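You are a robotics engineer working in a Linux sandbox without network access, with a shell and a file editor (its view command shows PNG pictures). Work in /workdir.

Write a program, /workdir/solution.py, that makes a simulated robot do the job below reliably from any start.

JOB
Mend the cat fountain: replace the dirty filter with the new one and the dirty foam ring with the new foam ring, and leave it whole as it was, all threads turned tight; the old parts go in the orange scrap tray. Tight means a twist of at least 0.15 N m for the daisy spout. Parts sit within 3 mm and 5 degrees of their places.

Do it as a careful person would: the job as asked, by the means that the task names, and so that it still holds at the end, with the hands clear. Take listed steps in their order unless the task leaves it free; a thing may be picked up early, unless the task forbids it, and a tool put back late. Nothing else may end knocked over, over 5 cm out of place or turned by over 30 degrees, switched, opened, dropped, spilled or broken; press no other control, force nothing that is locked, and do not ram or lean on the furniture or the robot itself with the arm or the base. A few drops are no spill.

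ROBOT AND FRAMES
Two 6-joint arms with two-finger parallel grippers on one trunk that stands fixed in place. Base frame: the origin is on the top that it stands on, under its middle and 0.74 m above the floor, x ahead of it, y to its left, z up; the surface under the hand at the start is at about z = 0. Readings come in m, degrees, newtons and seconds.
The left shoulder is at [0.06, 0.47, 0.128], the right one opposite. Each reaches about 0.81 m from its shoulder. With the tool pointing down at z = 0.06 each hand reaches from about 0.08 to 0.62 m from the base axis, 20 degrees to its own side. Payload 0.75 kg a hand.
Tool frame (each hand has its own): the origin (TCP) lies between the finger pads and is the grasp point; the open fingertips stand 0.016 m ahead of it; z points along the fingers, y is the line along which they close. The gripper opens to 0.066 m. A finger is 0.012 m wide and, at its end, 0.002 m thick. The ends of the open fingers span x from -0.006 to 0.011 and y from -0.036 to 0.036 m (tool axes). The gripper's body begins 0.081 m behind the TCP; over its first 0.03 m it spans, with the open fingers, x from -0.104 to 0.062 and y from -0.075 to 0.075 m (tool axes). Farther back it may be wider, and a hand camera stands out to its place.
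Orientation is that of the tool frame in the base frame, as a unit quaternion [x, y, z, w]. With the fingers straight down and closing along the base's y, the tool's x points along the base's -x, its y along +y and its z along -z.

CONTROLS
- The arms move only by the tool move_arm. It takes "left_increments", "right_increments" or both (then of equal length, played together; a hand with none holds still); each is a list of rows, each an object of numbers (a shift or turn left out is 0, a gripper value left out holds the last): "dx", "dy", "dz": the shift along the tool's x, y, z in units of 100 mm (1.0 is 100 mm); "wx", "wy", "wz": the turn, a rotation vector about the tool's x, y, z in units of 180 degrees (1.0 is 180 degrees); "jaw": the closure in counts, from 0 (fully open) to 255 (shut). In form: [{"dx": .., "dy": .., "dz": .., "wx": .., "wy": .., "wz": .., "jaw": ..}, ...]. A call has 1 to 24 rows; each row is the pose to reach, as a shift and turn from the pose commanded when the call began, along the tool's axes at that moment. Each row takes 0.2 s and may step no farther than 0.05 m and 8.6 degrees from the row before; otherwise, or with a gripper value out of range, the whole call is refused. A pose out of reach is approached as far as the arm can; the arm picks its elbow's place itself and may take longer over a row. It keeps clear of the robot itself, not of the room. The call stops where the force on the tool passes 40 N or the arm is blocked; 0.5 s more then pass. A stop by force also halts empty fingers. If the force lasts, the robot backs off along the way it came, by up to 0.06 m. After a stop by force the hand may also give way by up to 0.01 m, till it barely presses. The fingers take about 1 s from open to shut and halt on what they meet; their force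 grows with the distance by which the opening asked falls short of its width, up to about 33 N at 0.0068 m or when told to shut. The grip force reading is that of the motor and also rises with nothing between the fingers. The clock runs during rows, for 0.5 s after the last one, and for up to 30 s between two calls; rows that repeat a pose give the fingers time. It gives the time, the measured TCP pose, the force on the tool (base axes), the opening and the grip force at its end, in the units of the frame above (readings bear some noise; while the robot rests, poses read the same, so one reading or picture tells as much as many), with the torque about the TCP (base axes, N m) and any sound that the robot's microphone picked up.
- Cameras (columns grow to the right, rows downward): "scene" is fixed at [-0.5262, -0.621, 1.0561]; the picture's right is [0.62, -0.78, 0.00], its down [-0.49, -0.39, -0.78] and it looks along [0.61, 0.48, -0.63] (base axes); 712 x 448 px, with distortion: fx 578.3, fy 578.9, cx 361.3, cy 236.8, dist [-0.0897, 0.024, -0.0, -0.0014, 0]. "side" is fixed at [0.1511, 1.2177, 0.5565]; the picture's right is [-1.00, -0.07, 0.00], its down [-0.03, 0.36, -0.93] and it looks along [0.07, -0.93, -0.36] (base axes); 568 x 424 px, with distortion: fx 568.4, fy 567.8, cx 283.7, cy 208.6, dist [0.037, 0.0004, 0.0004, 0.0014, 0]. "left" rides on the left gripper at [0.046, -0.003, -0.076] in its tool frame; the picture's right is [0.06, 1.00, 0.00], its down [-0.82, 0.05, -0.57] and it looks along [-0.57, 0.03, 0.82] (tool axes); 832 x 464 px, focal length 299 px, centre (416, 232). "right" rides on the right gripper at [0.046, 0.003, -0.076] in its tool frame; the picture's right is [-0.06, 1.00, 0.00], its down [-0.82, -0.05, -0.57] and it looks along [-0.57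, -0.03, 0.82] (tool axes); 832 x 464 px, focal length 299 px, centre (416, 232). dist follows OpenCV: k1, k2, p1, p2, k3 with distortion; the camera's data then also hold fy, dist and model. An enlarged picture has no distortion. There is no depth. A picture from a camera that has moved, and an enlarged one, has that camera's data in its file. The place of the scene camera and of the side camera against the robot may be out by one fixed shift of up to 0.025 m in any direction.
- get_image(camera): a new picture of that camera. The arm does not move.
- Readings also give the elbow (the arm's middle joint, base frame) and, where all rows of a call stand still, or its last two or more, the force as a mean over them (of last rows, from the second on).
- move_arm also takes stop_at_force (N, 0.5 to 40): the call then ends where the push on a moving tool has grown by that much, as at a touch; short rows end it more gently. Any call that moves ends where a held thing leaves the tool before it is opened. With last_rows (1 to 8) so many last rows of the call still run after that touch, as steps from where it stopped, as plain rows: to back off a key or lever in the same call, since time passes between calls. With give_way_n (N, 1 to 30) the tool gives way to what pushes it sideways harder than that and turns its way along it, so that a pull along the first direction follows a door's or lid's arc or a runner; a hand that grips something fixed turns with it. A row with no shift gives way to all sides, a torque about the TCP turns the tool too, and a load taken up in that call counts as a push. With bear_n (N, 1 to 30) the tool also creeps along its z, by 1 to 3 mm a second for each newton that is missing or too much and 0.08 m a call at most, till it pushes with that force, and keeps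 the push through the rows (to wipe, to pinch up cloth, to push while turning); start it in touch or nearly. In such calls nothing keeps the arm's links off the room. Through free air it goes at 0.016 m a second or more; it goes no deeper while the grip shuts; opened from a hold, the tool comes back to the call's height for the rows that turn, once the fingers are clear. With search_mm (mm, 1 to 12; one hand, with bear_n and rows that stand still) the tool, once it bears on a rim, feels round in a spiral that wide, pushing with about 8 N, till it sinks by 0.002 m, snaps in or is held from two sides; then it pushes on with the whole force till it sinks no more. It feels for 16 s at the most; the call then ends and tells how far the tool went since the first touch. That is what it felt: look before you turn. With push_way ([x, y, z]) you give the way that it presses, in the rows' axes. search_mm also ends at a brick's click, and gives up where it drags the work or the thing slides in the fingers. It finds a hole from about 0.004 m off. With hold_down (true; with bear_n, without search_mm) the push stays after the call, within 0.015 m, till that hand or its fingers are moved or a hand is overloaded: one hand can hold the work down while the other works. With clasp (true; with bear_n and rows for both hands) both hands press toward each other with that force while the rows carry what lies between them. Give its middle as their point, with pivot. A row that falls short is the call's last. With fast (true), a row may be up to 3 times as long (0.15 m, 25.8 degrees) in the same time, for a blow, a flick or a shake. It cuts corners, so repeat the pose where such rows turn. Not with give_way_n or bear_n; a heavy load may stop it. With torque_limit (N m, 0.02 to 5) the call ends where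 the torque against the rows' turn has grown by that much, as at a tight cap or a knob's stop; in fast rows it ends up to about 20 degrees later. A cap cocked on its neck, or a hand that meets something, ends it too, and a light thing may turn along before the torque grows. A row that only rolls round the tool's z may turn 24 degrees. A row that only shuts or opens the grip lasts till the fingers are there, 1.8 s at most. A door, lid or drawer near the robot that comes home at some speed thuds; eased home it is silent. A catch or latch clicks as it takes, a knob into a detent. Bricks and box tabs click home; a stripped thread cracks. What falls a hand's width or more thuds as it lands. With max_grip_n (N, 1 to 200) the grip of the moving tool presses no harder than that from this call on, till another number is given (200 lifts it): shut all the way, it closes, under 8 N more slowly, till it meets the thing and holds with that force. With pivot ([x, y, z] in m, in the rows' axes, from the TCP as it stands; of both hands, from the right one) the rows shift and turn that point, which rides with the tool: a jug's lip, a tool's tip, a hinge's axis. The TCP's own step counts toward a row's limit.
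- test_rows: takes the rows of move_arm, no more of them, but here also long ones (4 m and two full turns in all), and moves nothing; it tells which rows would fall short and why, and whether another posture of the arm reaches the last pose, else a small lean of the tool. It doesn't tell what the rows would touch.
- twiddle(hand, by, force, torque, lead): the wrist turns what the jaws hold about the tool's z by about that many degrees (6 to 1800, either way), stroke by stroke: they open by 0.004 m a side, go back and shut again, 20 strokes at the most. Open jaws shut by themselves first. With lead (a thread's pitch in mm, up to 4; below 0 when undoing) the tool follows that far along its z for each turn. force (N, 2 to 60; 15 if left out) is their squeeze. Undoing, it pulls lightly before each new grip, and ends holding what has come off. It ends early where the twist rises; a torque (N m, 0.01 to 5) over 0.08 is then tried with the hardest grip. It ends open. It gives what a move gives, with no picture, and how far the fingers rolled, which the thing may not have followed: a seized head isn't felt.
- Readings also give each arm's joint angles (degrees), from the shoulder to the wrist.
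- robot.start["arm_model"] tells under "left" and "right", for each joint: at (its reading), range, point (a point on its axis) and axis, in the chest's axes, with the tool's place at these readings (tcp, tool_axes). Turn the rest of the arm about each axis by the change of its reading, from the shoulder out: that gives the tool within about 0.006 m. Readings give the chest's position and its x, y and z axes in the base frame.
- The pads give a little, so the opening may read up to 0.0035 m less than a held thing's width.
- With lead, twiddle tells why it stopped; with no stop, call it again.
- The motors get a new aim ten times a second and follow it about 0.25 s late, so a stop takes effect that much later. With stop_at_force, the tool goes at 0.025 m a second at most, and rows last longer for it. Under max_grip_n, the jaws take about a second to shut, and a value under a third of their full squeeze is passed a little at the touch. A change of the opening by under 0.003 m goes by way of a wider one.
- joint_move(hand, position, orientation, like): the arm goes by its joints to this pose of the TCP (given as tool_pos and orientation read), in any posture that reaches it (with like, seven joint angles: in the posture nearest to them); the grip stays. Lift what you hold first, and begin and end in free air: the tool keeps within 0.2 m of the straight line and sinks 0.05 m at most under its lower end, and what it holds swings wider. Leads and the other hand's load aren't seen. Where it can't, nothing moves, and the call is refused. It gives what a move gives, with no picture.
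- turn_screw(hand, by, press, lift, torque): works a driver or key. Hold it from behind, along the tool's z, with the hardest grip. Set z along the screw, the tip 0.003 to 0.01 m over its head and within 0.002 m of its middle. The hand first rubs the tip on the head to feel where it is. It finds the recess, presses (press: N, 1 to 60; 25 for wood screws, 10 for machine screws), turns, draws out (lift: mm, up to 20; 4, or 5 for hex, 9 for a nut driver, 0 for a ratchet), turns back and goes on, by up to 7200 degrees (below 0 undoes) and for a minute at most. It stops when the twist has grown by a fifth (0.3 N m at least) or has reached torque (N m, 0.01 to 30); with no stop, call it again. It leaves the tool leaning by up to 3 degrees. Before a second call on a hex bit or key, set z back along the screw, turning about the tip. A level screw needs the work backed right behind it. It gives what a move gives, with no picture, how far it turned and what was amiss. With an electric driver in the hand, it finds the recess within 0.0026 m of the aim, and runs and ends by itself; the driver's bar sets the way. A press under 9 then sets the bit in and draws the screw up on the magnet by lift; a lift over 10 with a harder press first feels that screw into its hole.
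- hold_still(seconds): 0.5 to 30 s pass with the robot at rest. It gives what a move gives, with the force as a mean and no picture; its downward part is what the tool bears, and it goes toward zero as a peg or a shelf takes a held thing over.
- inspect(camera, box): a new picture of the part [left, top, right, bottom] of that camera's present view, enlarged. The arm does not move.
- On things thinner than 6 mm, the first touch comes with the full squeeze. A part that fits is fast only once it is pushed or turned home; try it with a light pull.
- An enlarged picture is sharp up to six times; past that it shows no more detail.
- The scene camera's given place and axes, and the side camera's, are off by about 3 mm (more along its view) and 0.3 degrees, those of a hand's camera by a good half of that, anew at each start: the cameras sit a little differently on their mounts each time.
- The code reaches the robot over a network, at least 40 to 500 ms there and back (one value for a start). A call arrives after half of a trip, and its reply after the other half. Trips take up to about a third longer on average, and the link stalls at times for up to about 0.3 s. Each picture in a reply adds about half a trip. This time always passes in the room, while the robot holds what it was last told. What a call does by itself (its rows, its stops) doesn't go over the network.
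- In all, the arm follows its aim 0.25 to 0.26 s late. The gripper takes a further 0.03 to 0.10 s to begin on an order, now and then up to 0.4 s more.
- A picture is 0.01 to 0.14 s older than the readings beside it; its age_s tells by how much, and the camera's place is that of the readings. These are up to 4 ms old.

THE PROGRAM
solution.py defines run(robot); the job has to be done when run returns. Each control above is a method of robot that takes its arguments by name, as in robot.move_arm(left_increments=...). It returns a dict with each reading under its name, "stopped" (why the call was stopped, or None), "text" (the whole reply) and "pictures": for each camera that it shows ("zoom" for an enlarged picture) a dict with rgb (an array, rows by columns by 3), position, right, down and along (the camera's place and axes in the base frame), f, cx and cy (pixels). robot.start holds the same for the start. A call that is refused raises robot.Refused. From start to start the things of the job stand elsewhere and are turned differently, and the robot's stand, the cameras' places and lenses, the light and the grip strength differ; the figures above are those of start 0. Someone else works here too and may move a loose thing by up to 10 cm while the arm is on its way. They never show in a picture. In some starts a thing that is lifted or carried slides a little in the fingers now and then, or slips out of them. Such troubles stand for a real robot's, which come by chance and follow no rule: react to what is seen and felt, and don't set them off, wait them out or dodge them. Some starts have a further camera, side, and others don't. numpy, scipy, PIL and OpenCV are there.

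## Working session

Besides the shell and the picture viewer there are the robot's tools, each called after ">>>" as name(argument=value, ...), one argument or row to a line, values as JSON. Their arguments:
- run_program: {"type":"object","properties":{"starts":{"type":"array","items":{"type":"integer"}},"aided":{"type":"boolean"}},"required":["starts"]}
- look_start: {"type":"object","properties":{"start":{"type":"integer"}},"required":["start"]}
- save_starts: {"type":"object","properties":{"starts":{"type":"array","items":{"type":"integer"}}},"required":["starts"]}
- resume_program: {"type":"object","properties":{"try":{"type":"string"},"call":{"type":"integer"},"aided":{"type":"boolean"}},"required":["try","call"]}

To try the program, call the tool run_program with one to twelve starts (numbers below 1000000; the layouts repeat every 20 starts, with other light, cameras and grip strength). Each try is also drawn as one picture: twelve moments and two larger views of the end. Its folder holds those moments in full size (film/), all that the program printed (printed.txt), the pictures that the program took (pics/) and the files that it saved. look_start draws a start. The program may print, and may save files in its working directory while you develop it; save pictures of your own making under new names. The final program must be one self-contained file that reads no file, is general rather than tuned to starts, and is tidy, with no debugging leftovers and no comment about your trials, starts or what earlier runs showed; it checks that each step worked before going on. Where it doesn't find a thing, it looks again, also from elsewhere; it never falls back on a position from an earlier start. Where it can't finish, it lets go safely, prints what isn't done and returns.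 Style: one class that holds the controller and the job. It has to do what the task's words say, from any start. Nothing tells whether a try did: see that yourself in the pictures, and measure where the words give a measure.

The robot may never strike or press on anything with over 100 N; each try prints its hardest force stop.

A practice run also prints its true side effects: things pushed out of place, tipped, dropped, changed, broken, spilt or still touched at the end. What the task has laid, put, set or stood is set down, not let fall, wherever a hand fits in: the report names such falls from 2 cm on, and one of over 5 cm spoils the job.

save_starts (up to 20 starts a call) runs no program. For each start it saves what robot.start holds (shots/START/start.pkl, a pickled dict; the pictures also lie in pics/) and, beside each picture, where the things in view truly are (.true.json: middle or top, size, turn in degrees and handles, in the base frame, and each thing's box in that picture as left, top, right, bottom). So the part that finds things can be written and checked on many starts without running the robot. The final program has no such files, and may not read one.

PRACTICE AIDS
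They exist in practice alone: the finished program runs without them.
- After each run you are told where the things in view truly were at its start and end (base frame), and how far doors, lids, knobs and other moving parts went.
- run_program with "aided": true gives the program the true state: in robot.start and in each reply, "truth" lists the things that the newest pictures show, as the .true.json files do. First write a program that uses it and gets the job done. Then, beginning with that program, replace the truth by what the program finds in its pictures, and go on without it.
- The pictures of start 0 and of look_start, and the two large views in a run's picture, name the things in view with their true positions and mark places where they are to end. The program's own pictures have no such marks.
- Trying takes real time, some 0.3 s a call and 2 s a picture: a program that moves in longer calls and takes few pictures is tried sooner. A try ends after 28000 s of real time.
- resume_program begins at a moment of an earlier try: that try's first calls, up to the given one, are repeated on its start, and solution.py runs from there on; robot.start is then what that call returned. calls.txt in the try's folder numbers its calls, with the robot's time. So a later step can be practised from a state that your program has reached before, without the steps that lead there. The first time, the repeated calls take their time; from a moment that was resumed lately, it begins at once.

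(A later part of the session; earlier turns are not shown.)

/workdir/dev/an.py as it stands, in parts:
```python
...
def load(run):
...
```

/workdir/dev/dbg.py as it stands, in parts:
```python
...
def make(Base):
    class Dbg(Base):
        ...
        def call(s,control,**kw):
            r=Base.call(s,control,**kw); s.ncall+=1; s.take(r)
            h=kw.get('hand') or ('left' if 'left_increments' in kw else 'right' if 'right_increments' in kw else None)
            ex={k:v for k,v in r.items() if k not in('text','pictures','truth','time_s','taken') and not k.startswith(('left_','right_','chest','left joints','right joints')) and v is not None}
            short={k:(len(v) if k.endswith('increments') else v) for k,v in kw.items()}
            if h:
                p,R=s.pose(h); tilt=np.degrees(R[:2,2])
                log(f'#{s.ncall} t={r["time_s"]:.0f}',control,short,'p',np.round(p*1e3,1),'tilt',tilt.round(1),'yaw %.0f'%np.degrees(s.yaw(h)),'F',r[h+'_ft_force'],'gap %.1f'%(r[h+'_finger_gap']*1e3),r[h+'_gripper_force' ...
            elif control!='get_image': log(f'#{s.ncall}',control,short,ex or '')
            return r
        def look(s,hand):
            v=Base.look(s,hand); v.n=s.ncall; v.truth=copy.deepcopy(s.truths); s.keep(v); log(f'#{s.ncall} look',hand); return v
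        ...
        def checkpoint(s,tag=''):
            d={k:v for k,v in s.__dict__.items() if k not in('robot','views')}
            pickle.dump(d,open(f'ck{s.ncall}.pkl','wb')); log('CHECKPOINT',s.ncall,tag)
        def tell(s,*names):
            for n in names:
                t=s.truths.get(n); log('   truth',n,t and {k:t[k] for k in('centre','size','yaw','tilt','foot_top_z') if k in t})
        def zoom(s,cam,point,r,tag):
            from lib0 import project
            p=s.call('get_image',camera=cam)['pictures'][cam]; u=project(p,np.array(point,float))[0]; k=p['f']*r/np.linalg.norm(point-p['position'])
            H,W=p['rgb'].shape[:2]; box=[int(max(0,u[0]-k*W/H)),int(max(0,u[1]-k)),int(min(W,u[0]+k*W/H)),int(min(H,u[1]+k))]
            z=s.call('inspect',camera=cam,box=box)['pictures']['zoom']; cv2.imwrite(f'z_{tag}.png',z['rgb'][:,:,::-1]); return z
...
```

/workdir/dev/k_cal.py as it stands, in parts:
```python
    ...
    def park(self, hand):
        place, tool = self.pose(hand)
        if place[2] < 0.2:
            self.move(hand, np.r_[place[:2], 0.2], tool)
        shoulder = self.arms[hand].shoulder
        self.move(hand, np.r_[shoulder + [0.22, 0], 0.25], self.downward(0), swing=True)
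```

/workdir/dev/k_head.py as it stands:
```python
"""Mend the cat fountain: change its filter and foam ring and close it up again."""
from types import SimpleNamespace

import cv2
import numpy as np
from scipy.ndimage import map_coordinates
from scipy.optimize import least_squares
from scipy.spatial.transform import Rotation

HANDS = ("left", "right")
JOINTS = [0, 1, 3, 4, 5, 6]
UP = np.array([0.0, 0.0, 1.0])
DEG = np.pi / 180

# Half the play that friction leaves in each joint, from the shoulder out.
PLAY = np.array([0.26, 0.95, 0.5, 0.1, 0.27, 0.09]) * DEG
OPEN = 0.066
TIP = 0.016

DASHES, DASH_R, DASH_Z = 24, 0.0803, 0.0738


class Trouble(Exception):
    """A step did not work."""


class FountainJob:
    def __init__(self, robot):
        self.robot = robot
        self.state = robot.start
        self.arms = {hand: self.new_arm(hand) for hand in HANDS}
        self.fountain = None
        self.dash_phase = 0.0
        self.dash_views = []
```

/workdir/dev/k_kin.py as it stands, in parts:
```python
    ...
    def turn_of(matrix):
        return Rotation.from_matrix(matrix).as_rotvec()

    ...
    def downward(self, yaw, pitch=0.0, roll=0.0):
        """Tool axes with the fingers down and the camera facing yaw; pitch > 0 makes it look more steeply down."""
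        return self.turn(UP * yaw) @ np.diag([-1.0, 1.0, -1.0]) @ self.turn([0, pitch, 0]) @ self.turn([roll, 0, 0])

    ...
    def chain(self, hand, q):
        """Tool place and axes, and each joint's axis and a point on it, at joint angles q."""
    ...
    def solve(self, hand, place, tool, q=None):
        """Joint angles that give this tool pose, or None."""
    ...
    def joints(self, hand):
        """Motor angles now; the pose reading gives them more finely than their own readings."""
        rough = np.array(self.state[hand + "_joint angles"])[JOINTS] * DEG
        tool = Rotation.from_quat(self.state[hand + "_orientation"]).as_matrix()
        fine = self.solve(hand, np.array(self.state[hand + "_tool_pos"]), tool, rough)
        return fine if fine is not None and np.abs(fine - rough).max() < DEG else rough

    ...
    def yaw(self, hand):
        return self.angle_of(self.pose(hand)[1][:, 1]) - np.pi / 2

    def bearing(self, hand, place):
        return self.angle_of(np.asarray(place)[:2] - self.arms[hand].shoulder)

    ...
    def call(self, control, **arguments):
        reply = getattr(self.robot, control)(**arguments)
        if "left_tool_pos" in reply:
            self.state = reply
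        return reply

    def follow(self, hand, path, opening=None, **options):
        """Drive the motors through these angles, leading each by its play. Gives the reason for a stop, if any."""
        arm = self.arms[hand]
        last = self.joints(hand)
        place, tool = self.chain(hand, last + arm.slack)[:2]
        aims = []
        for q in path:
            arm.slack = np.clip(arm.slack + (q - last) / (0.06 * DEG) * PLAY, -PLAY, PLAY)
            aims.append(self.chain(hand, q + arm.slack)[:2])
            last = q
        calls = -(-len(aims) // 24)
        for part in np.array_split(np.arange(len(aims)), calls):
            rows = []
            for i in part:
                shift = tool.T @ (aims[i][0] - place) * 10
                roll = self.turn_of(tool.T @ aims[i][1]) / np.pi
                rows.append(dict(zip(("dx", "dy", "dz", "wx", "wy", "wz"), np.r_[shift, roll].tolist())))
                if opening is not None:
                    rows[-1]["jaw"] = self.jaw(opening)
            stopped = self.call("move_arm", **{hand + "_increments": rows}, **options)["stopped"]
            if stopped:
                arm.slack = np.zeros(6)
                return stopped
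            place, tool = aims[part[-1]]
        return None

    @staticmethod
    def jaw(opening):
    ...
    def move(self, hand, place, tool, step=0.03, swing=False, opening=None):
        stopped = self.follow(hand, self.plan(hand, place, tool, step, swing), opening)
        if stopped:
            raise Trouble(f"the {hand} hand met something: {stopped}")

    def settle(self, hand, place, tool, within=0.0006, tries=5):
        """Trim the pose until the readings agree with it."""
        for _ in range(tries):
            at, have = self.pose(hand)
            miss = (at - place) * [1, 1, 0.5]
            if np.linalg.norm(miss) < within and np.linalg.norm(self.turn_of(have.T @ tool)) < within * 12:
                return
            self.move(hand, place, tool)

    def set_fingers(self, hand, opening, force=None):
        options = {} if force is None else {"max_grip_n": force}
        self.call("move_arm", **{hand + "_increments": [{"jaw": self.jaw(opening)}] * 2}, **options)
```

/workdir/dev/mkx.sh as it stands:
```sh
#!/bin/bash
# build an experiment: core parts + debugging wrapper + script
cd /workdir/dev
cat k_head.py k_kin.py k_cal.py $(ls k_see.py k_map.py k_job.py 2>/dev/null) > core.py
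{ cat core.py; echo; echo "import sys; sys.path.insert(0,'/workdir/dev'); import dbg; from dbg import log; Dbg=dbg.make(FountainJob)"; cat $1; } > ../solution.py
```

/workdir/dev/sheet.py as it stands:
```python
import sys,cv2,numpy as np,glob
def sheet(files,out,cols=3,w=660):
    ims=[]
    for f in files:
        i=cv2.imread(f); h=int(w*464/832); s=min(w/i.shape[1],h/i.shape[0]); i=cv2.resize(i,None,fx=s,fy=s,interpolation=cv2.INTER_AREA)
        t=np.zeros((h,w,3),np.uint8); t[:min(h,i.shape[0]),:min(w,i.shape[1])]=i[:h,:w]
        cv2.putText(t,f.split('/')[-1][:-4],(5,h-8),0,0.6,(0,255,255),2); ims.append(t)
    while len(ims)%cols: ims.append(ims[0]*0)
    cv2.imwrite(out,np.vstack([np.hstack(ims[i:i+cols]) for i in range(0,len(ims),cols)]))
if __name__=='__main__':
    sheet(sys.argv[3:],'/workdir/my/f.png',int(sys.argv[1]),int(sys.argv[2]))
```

```bash
cd /workdir; tail -n +24 runs/005_start3/dbg.txt | cut -c1-420; python3 dev/sheet.py 3 640 runs/005_start3/z_a.png runs/005_start3/z_b.png $(ls runs/005_start3/v/*.png | tail -7 | head -4)
```

```text
#24 t=45 move_arm {'left_increments': 12} p [220.  107.8 209.5] tilt [-9.5 13.3] yaw -26 F [-6.9, 13.1, -5.5] gap 66.1 0.1 
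#25 hold_still {'seconds': 0.5} 
#26 look left
#27 t=50 move_arm {'left_increments': 13} p [205.4 162.6 179.6] tilt [-0.3 -0.2] yaw -65 F [4.5, -12.7, 2.7] gap 66.1 0.0 
#28 hold_still {'seconds': 0.5} 
#29 look left
cal 0.727418412485799 9 [-0.     -0.0432 -0.1642 -2.4512  2.0176 -2.9988] [-0.0772  1.7527  1.6014] [-0.012  -0.1971 -0.0074] [0.2365 0.0986] [0.238 0.094]
#30 t=53 move_arm {'left_increments': 5} p [235.7  96.8 175.4] tilt [ 0.4 -0.2] yaw -65 F [-4.7, 11.6, -5.0] gap 66.1 0.2 
#31 t=54 move_arm {'left_increments': 1} p [236.6  99.5 174.7] tilt [-0.2  0.2] yaw -64 F [0.6, -2.8, 2.2] gap 66.1 0.0 
#32 t=55 move_arm {'left_increments': 1} p [235.4  98.5 174.6] tilt [-0.1  0.2] yaw -65 F [1.0, -0.5, 0.9] gap 66.1 0.2 
#33 t=56 move_arm {'left_increments': 1} p [238.4  99.4 173.5] tilt [ 0.  -0.1] yaw -64 F [5.8, -14.7, 2.7] gap 66.1 0.1 
#34 t=56 move_arm {'left_increments': 1} p [234.9  97.4 177.1] tilt [0.3 0. ] yaw -65 F [1.5, 1.1, -7.9] gap 66.1 0.1 
#35 t=57 move_arm {'left_increments': 1} p [237.5  99.3 173.7] tilt [ 0.1 -0.2] yaw -65 F [5.3, -10.5, 2.1] gap 66.1 0.0 
#36 look left
#37 t=60 move_arm {'left_increments': 6} p [235.3  98.  138.8] tilt [-0.4  0.1] yaw -65 F [0.9, -1.8, 5.6] gap 66.1 0.1 
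#38 t=60 move_arm {'left_increments': 1} p [235.6  98.4 137.4] tilt [-0.2 -0. ] yaw -65 F [6.4, -14.0, 1.3] gap 66.1 0.0 
#39 t=61 move_arm {'left_increments': 1} p [236.7  99.4 137.8] tilt [0.4 0. ] yaw -65 F [3.3, -7.2, -2.7] gap 66.1 0.0 
#40 t=62 move_arm {'left_increments': 1} p [238.1  98.7 139.9] tilt [ 0. -0.] yaw -64 F [-6.1, 11.0, -3.0] gap 66.1 0.1 
#41 t=63 move_arm {'left_increments': 1} p [235.5  98.2 135.6] tilt [-0.   0.1] yaw -65 F [2.2, -2.2, 4.2] gap 66.1 0.1 
#42 t=64 move_arm {'left_increments': 1} p [237.6  98.9 139.1] tilt [-0.1  0. ] yaw -64 F [1.3, -3.2, -4.9] gap 66.1 0.1 
#43 look left
CHECKPOINT 43 
#45 inspect {'camera': 'side', 'box': [300, 173, 387, 238]} {'6.48 times; it has an f, cx and cy of its own': ''}
#46 t=121 twiddle {'hand': 'left', 'by': -180, 'force': 20, 'lead': -2} p [240.2  97.3 117.1] tilt [ 0.1 -1. ] yaw 4 F [-0.6, 3.2, -1.0] gap 66.1 0.0 {'fingers rolled': -180.0, 'strokes': 4}
#47 look left
   truth daisy spout {'centre': [0.238, 0.093, 0.113], 'size': [0.056, 0.056, 0.059], 'yaw': 90.0, 'tilt': 0, 'foot_top_z': [0.083, 0.142]}
   truth cat fountain {'centre': [0.238, 0.093, 0.047], 'size': [0.192, 0.192, 0.094], 'yaw': -87.0, 'tilt': 0, 'foot_top_z': [0.0, 0.094]}
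   truth drinking dish {'centre': [0.238, 0.093, 0.084], 'size': [0.193, 0.193, 0.04], 'yaw': -87.0, 'tilt': 0, 'foot_top_z': [0.064, 0.104]}
CHECKPOINT 47 
#48 t=140 twiddle {'hand': 'left', 'by': -180, 'force': 20, 'lead': -2} p [237.7  95.9 117.9] tilt [ 0.4 -0.6] yaw 62 F [-1.4, 3.7, -0.7] gap 66.1 0.0 {'fingers rolled': -180.0, 'strokes': 2}
#49 look left
   truth daisy spout {'centre': [0.238, 0.091, 0.114], 'size': [0.056, 0.056, 0.059], 'yaw': -92.0, 'tilt': 0, 'foot_top_z': [0.085, 0.144]}
   truth cat fountain {'centre': [0.238, 0.091, 0.047], 'size': [0.192, 0.192, 0.094], 'yaw': -87.0, 'tilt': 0, 'foot_top_z': [0.0, 0.094]}
   truth drinking dish {'centre': [0.238, 0.091, 0.084], 'size': [0.193, 0.193, 0.04], 'yaw': -87.0, 'tilt': 0, 'foot_top_z': [0.064, 0.104]}
CHECKPOINT 49 
#50 t=169 twiddle {'hand': 'left', 'by': -180, 'force': 20, 'lead': -2} p [237.5  95.4 119.3] tilt [ 0.4 -0.6] yaw 61 F [-1.8, 4.2, -1.2] gap 65.7 0.0 {'fingers rolled': -180.0, 'strokes': 3}
#51 look left
   truth daisy spout {'centre': [0.238, 0.091, 0.116], 'size': [0.056, 0.056, 0.059], 'yaw': 87.0, 'tilt': 0, 'foot_top_z': [0.086, 0.145]}
   truth cat fountain {'centre': [0.238, 0.091, 0.047], 'size': [0.192, 0.192, 0.094], 'yaw': -87.0, 'tilt': 0, 'foot_top_z': [0.0, 0.094]}
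   truth drinking dish {'centre': [0.238, 0.091, 0.084], 'size': [0.193, 0.193, 0.04], 'yaw': -87.0, 'tilt': 0, 'foot_top_z': [0.064, 0.104]}
CHECKPOINT 51 
#52 t=227 twiddle {'hand': 'left', 'by': -180, 'force': 20, 'lead': -2} p [238.9  92.1  99.8] tilt [ 0.4 -0.4] yaw -253 F [1.3, 1.0, 5.3] gap 43.5 17.5 {'stopped': 'the arm has no room for the strokes', 'fingers rolled': -3.0, 'strokes': 3}
#53 look left
   truth daisy spout {'centre': [0.238, 0.091, 0.116], 'size': [0.056, 0.056, 0.059], 'yaw': 91.0, 'tilt': 0, 'foot_top_z': [0.086, 0.146]}
   truth cat fountain {'centre': [0.238, 0.091, 0.047], 'size': [0.192, 0.192, 0.094], 'yaw': -87.0, 'tilt': 0, 'foot_top_z': [0.0, 0.094]}
   truth drinking dish {'centre': [0.238, 0.091, 0.084], 'size': [0.193, 0.193, 0.04], 'yaw': -86.0, 'tilt': 0, 'foot_top_z': [0.064, 0.104]}
CHECKPOINT 53 
#55 inspect {'camera': 'side', 'box': [300, 173, 387, 238]} {'6.48 times; it has an f, cx and cy of its own': ''}
```

View /workdir/my/f.png

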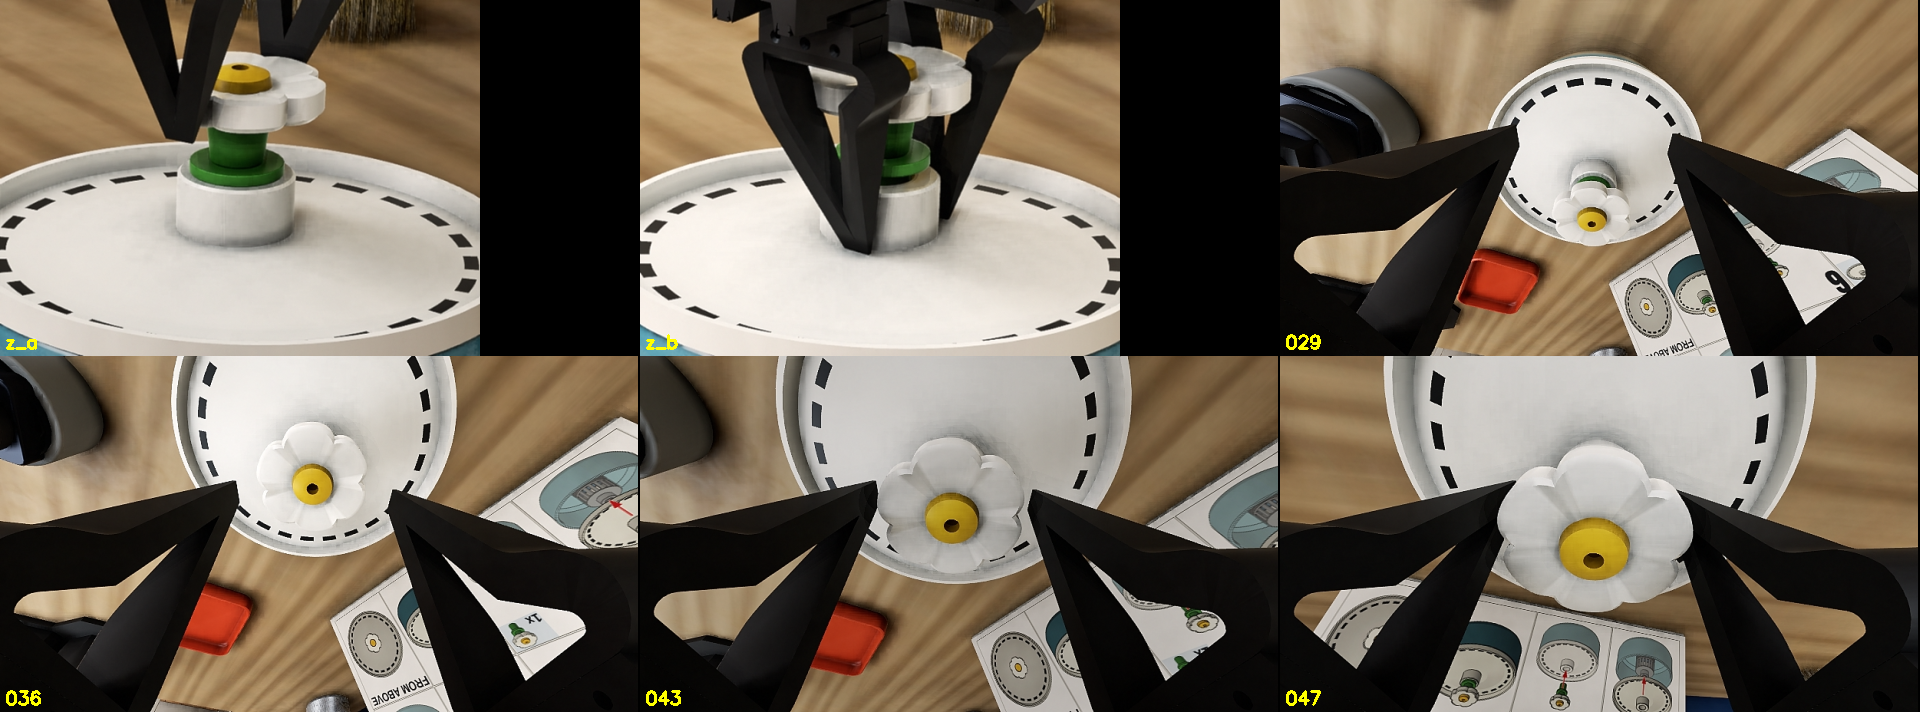

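```bash
cd /workdir/dev; cat > x2.py <<'E'
import pickle
def run(robot):
    s=FountainJob(robot); out=[]
    s.park('right'); s.park('left')
    for h,place in (('left',[0.25,0.12,0.2]),('left',[0.25,0.40,0.12]),('right',[0.25,-0.1,0.2])):
        place=np.array(place); R=s.downward(s.bearing(h,place))
        s.move(h,np.r_[place[:2],0.22],R,swing=True); s.move(h,place,R)
        s.call('hold_still',seconds=1)
        qc=s.joints(h)+s.arms[h].slack
        def go(q1,tag):
            nonlocal qc
            p0,R0=s.chain(h,qc)[:2]; p1,R1=s.chain(h,q1)[:2]
            row=dict(zip(("dx","dy","dz","wx","wy","wz"),np.r_[R0.T@(p1-p0)*10,s.turn_of(R0.T@R1)/np.pi].tolist()))
            r=s.call('move_arm',**{h+'_increments':[row]}); qc=q1
            out.append((h,tag,qc.copy(),s.joints(h),r['time_s']))
        for j in range(6):
            d=max(PLAY[j],0.2*DEG)/2
            for sg in [1]*6+[-1]*10+[1]*7+[-1]*3:
                q=qc.copy(); q[j]+=sg*d; go(q,j)
        rng=np.random.default_rng(0); base=qc.copy()
        for k in range(30):
            go(base+rng.normal(size=6)*(PLAY+0.1*DEG)*1.3,6)
            if k%5==0:
                s.call('hold_still',seconds=1.5); out.append((h,7,qc.copy(),s.joints(h),s.state['time_s']))
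        s.arms[h].slack*=0; s.park(h)
    pickle.dump(out,open('play.pkl','wb'))
E
./mkx.sh x2.py
```

```text
(no output)
```

>>> run_program(
  starts=[3,30],
)

```text
start 3: the program ran to its end; ended at 543 s after 591 calls; force stops 0; side effects: none; picture: runs/006_start3/film.png
truly, at the start (base frame, m): cat fountain middle [0.238, 0.094, 0.047], turned -87.0 degrees; new foam ring middle [0.076, 0.19, 0.009], turned -86.0 degrees; new filter middle [0.068, 0.289, 0.007], turned -86.0 degrees; drinking dish middle [0.238, 0.094, 0.084], turned -87.0 degrees; daisy spout middle [0.238, 0.094, 0.111], turned -87.0 degrees; orange scrap tray top [0.21, -0.26, 0.004], turned -90.0 degrees; leaflet middle [0.54, 0.017, 0.133], turned -102.0 degrees; orange scrap tray middle [0.21, -0.26, 0.013], turned -90.0 degrees; small scrubbing brush middle [0.579, 0.503, 0.042], turned -75.0 degrees
truly, at the end (base frame, m): cat fountain middle [0.238, 0.094, 0.047], turned -87.0 degrees; new foam ring middle [0.076, 0.19, 0.009], turned -86.0 degrees; new filter middle [0.068, 0.289, 0.007], turned -86.0 degrees; drinking dish middle [0.238, 0.094, 0.084], turned -87.0 degrees; daisy spout middle [0.238, 0.094, 0.111], turned -87.0 degrees; orange scrap tray top [0.21, -0.26, 0.004], turned -90.0 degrees; orange scrap tray middle [0.21, -0.26, 0.013], turned -90.0 degrees; watering can middle [0.59, -0.46, 0.106], turned -90.0 degrees; small scrubbing brush middle [0.579, 0.503, 0.042], turned -75.0 degrees

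start 30: the program ran to its end; ended at 546 s after 591 calls; force stops 0; side effects: none; picture: runs/006_start30/film.png
truly, at the start (base frame, m): cat fountain middle [0.328, -0.033, 0.047], turned -101.0 degrees; new foam ring middle [0.192, 0.166, 0.009], turned -98.0 degrees; new filter middle [0.205, 0.265, 0.007], turned -98.0 degrees; drinking dish middle [0.328, -0.033, 0.084], turned -101.0 degrees; daisy spout middle [0.328, -0.033, 0.111], turned -101.0 degrees; orange scrap tray top [0.26, -0.26, 0.004], turned -90.0 degrees; orange scrap tray middle [0.26, -0.26, 0.013], turned -90.0 degrees; leaflet middle [0.593, 0.085, 0.133], turned -93.0 degrees
truly, at the end (base frame, m): cat fountain middle [0.328, -0.033, 0.047], turned -101.0 degrees; new foam ring middle [0.192, 0.166, 0.009], turned -98.0 degrees; new filter middle [0.205, 0.265, 0.007], turned -98.0 degrees; drinking dish middle [0.328, -0.033, 0.084], turned -101.0 degrees; daisy spout middle [0.328, -0.033, 0.111], turned -101.0 degrees; orange scrap tray top [0.26, -0.26, 0.004], turned -90.0 degrees; orange scrap tray middle [0.26, -0.26, 0.013], turned -90.0 degrees; watering can middle [0.64, -0.46, 0.106], turned -90.0 degrees; small scrubbing brush middle [0.629, 0.503, 0.042], turned -75.0 degrees
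```

```bash
cd /workdir/dev; cat > a8.py <<'E'
import pickle,numpy as np,cv2
W=320;H=200; img=np.full((H*6,W*6,3),255,np.uint8); row=0
for run in('006_start3','006_start30'):
    out=pickle.load(open(f'../runs/{run}/play.pkl','rb')); n=len(out)//3
    for k in range(3):
        seg=out[k*n:(k+1)*n]
        for j in range(6):
            c=np.degrees([o[2][j] for o in seg if o[1]==j]); m=np.degrees([o[3][j] for o in seg if o[1]==j])
            e=c-m; c=c-c.mean(); m=m-m.mean(); sc=1.1*abs(c).max()
            P=np.c_[W*j+W/2+c/sc*W/2,H*row+H/2-m/sc*H/2].astype(np.int32)
            cv2.polylines(img,[P],False,(200,0,0),1,cv2.LINE_AA)
            for p in P: cv2.circle(img,tuple(map(int,p)),2,(0,0,255),-1)
            cv2.putText(img,'j%d w=%.2f'%(j,(e[19:23].mean()-e[12:16].mean())/2),(W*j+5,H*row+15),0,.5,(0,0,0)); cv2.rectangle(img,(W*j,H*row),(W*j+W,H*row+H),(0,0,0))
        row+=1
        if k==0:
            for o in seg[-36:-22]: print(o[1],np.degrees(o[2]-seg[-37][3]).round(2),np.degrees(o[3]-seg[-37][3]).round(2),np.degrees(o[2]-o[3]).round(2))
cv2.imwrite('../my/f.png',img)
E
python3 a8.py
```

```text
6 [-0.07 -0.1   0.94  0.04 -0.51 -0.22] [ 0.04 -0.01  0.4  -0.06 -0.49  0.05] [-0.12 -0.09  0.54  0.1  -0.02 -0.27]
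7 [-0.07 -0.1   0.94  0.04 -0.51 -0.22] [ 0.05 -0.04  0.45 -0.06 -0.51  0.05] [-0.12 -0.06  0.48  0.1   0.   -0.28]
6 [ 0.48  1.37 -0.11 -0.31 -0.55 -0.3 ] [ 0.53  0.33  0.12 -0.42 -0.47 -0.21] [-0.06  1.04 -0.23  0.1  -0.08 -0.09]
6 [-1.22 -0.22 -0.53 -0.17 -0.51 -0.39] [-0.74  0.29 -0.58 -0.39 -0.4  -0.3 ] [-0.48 -0.51  0.05  0.22 -0.11 -0.09]
6 [ 0.06  1.5   0.34  0.37 -0.57 -0.23] [ 0.02  0.66 -0.6   0.02 -0.48 -0.24] [ 0.04  0.84  0.93  0.35 -0.1   0.01]
6 [ 0.29  0.21 -0.14 -0.22 -0.47 -0.26] [ 0.17  0.72 -0.53  0.04 -0.35 -0.5 ] [ 0.12 -0.52  0.39 -0.27 -0.12  0.24]
6 [-0.6  -0.21  0.31  0.16 -0.15 -0.23] [-0.16  0.66 -0.39  0.05 -0.42 -0.52] [-0.44 -0.87  0.71  0.11  0.27  0.3 ]
7 [-0.6  -0.21  0.31  0.16 -0.15 -0.23] [-0.25  0.67 -0.41  0.01 -0.26 -0.51] [-0.36 -0.88  0.72  0.15  0.11  0.28]
6 [-0.44 -0.1   1.05  0.4  -0.86  0.06] [-0.24  0.65  0.35  0.24 -0.6  -0.2 ] [-0.2  -0.74  0.7   0.17 -0.26  0.26]
6 [ 0.5   1.14  0.64 -0.07  0.45  0.17] [ 0.43  0.64  0.45 -0.06  0.15  0.02] [ 0.06  0.5   0.19 -0.    0.3   0.15]
6 [ 0.71  1.87  0.72 -0.3  -0.25 -0.15] [ 0.6   1.03  0.42 -0.24  0.16 -0.16] [ 0.11  0.85  0.3  -0.06 -0.42  0.01]
6 [-0.74  0.62  0.77  0.2  -0.82 -0.48] [-0.21  1.    0.52 -0.18 -0.47 -0.3 ] [-0.52 -0.38  0.26  0.38 -0.35 -0.17]
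6 [-0.34 -1.52  1.79 -0.11 -0.09 -0.38] [-0.25 -0.42  1.03 -0.18 -0.23 -0.24] [-0.09 -1.1   0.77  0.06  0.14 -0.14]
7 [-0.34 -1.52  1.79 -0.11 -0.09 -0.38] [-0.21 -0.44  1.03 -0.22 -0.06 -0.2 ] [-0.12 -1.08  0.77  0.1  -0.04 -0.18]
6 [ 0.01 -0.11  0.68 -0.16 -0.13  0.21] [ 0.    0.07 -0.07  0.06  0.1   0.16] [ 0.01 -0.18  0.75 -0.21 -0.23  0.06]
7 [ 0.01 -0.11  0.68 -0.16 -0.13  0.21] [0.02 0.02 0.05 0.06 0.03 0.17] [-0.   -0.13  0.63 -0.21 -0.16  0.04]
6 [ 0.56  1.36 -0.37 -0.51 -0.17  0.13] [ 0.45  0.46 -0.09 -0.24 -0.1   0.05] [ 0.11  0.9  -0.28 -0.27 -0.08  0.08]
6 [-1.13 -0.23 -0.79 -0.38 -0.13  0.05] [-1.08  0.57 -0.96 -0.06  0.03  0.01] [-0.06 -0.8   0.17 -0.31 -0.17  0.04]
6 [ 0.15  1.49  0.08  0.17 -0.19  0.21] [ 0.16  0.54 -0.3   0.1  -0.29  0.15] [-0.01  0.95  0.39  0.07  0.1   0.06]
6 [ 0.38  0.2  -0.4  -0.42 -0.09  0.18] [ 0.48  0.55 -0.21 -0.3  -0.17  0.24] [-0.1  -0.35 -0.19 -0.12  0.07 -0.06]
6 [-0.52 -0.22  0.06 -0.04  0.23  0.21] [-0.19  0.51 -0.16  0.16 -0.31  0.21] [-0.33 -0.73  0.22 -0.2   0.54 -0.  ]
7 [-0.52 -0.22  0.06 -0.04  0.23  0.21] [-0.19  0.55 -0.25  0.12 -0.1   0.31] [-0.32 -0.77  0.31 -0.16  0.34 -0.1 ]
6 [-0.35 -0.11  0.8   0.2  -0.48  0.5 ] [-0.18  0.54  0.29  0.07 -0.48  0.48] [-0.17 -0.65  0.5   0.13  0.01  0.02]
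6 [ 0.58  1.13  0.39 -0.27  0.83  0.61] [ 0.6   0.55  0.26 -0.2   0.64  0.77] [-0.01  0.58  0.13 -0.06  0.19 -0.16]
6 [ 0.8   1.86  0.46 -0.5   0.13  0.29] [ 0.75  0.98  0.41 -0.16  0.58  0.61] [ 0.05  0.89  0.05 -0.34 -0.45 -0.32]
6 [-0.65  0.61  0.52 -0.   -0.44 -0.04] [-0.33  1.14  0.16 -0.05  0.2   0.09] [-0.32 -0.53  0.36  0.05 -0.64 -0.13]
6 [-0.25 -1.53  1.54 -0.31  0.29  0.06] [-0.18 -0.57  0.96 -0.12  0.09  0.08] [-0.07 -0.96  0.58 -0.19  0.2  -0.02]
7 [-0.25 -1.53  1.54 -0.31  0.29  0.06] [-0.15 -0.58  0.97 -0.1   0.34  0.11] [-0.1  -0.94  0.57 -0.21 -0.05 -0.05]
```

View /workdir/my/f.png

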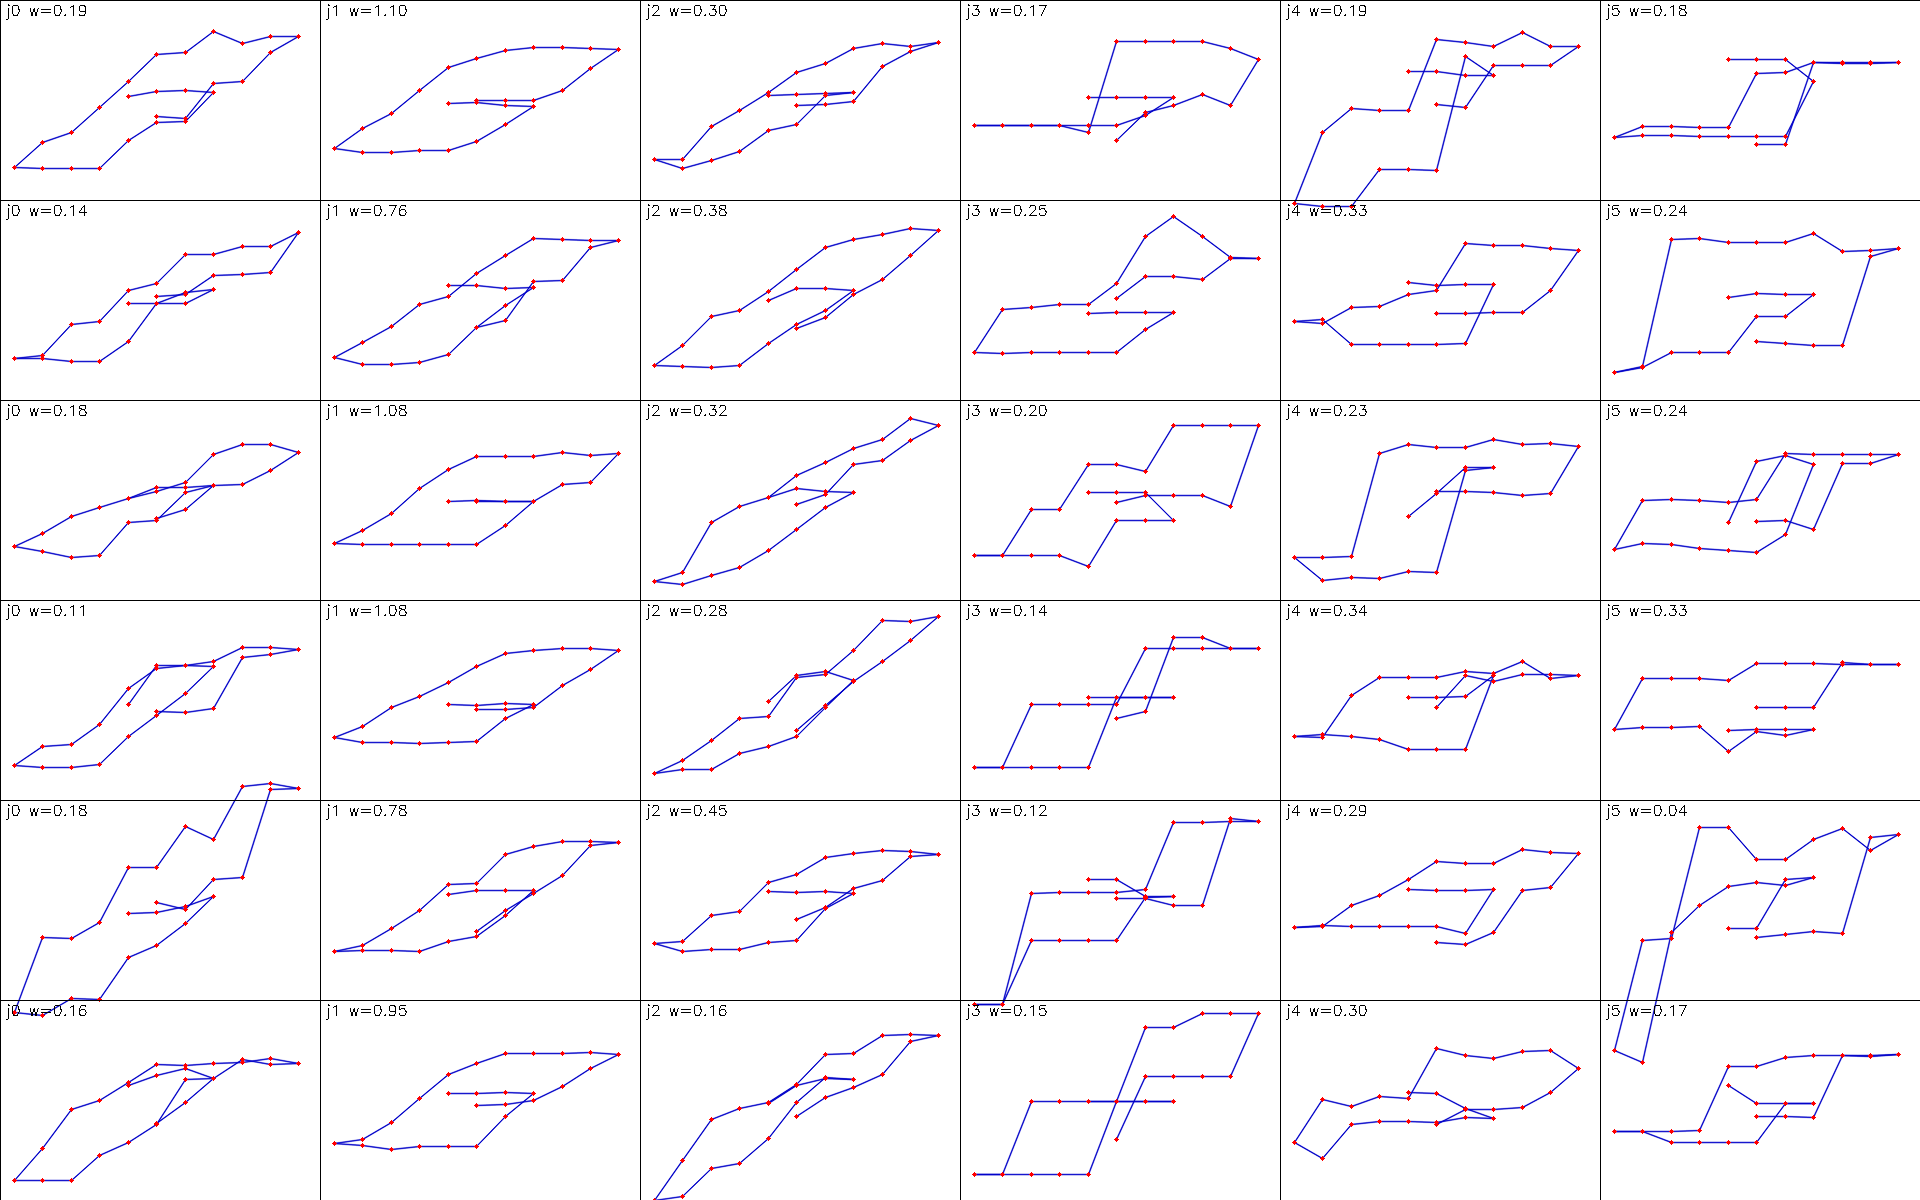

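```bash
cd /workdir/dev; python3 - <<'E'
s=open('k_head.py').read()
s=s.replace("[0.26, 0.95, 0.5, 0.1, 0.27, 0.09]","[0.14, 0.85, 0.28, 0.13, 0.22, 0.15]")
open('k_head.py','w').write(s)
s=open('k_kin.py').read()
s=s.replace("""            place, tool = aims[part[-1]]
        return None
""","""            place, tool = aims[part[-1]]
        arm.slack = np.clip(last + arm.slack - self.joints(hand), -PLAY, PLAY)
        return None
""")
a=s.index("    def settle"); b=s.index("    def set_fingers")
s=s[:a]+'''    def settle(self, hand, place, tool, within=0.0007, tries=6):
        """Trim the pose until the readings agree with it; small errors are left to the three big joints."""
        for _ in range(tries):
            q = self.joints(hand)
            at, have, axes, points = self.chain(hand, q + self.arms[hand].offsets)
            upright = np.linalg.norm(self.turn_of(have.T @ tool) * [1, 1, 0.3]) < 0.9 * DEG
            if upright and np.linalg.norm((place - at) * [1, 1, 0.6]) < within:
                return
            if upright:
                q[:3] += np.linalg.solve(np.cross(axes[:3], at - points[:3]).T, place - at)
                self.follow(hand, [q])
            else:
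                self.move(hand, place, tool)

    def roll(self, hand, angle, step=18 * DEG, **options):
        """Turn the wrist alone, about the tool's z (clockwise from above). Gives the reason for a stop, if any."""
        rows = max(1, int(np.ceil(abs(angle) / step)))
        for part in np.array_split(np.arange(rows), max(-(-rows // 24), int(abs(angle) / 2.8) + 1)):
            turns = [{"wz": (i + 1) * angle / rows / np.pi} for i in range(len(part))]
            stopped = self.call("move_arm", **{hand + "_increments": turns}, **options)["stopped"]
            if stopped:
                self.arms[hand].slack = np.zeros(6)
                return stopped
        return None

    def wrist(self, hand):
        """The wrist's angle about the tool's z; 0 is the middle of its range."""
        arm = self.arms[hand]
        return self.joints(hand)[5] * np.sign(arm.axes[5] @ arm.tool[:, 2])

'''+s[b:]
open('k_kin.py','w').write(s)
s=open('dbg.py').read()
s=s.replace("'F',r[h+'_ft_force'],","'F',r[h+'_ft_force'],'Mz',r[h+'_moment'][2],")
open('dbg.py','w').write(s)
E
cat > x3.py <<'E'
def run(robot):
    s=Dbg(robot,'/workdir/runs/005_start3/ck43.pkl'); h='left'; c=s.arms[h].fountain; z=0.136
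    for k in range(5):
        s.roll(h,150*DEG-s.wrist(h)); R=s.downward(s.yaw(h)); s.settle(h,np.r_[c,z],R)
        s.set_fingers(h,0,15)
        for i in range(3):
            z+=0.003*100/360; s.move(h,np.r_[c,z],s.downward(s.yaw(h)+100*DEG))
        s.look(h); s.tell('daisy spout','cat fountain'); s.checkpoint()
        if k<4: s.set_fingers(h,OPEN)
    s.move(h,np.r_[c,z+0.008],s.downward(s.yaw(h)),step=0.004); s.look(h); s.tell('daisy spout','cat fountain')
    s.move(h,np.r_[c,z+0.05],s.downward(s.yaw(h)),step=0.01); s.look(h); s.tell('daisy spout','cat fountain')
    s.checkpoint()
    s.zoom('side',np.r_[c,0.14],0.06,'b')
    s.zoom('scene',np.r_[c,0.14],0.06,'c')
E
./mkx.sh x3.py
```

```text
(no output)
```

>>> resume_program(
  try="005_start3",
  call=43,
  aided=true,
)

```text
start 3: the program ran to its end; ended at 190 s after 61 calls; force stops 0; side effects: fount daisy is still touched; picture: runs/007_start3/film.png
truly, at the start (base frame, m): cat fountain middle [0.238, 0.094, 0.047], turned -87.0 degrees; new foam ring middle [0.076, 0.19, 0.009], turned -86.0 degrees; new filter middle [0.068, 0.289, 0.007], turned -86.0 degrees; drinking dish middle [0.238, 0.094, 0.084], turned -87.0 degrees; daisy spout middle [0.238, 0.094, 0.111], turned -87.0 degrees; orange scrap tray top [0.21, -0.26, 0.004], turned -90.0 degrees; leaflet middle [0.54, 0.017, 0.133], turned -102.0 degrees; orange scrap tray middle [0.21, -0.26, 0.013], turned -90.0 degrees; small scrubbing brush middle [0.579, 0.503, 0.042], turned -75.0 degrees
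truly, at the end (base frame, m): cat fountain middle [0.238, 0.094, 0.047], turned -87.0 degrees; new foam ring middle [0.076, 0.19, 0.009], turned -86.0 degrees; new filter middle [0.068, 0.289, 0.007], turned -86.0 degrees; drinking dish middle [0.238, 0.094, 0.084], turned -87.0 degrees; daisy spout middle [0.238, 0.094, 0.175], turned -24.0 degrees; orange scrap tray top [0.21, -0.26, 0.004], turned -90.0 degrees; leaflet middle [0.54, 0.017, 0.133], turned -102.0 degrees; orange scrap tray middle [0.21, -0.26, 0.013], turned -90.0 degrees; watering can middle [0.59, -0.46, 0.106], turned -90.0 degrees
```

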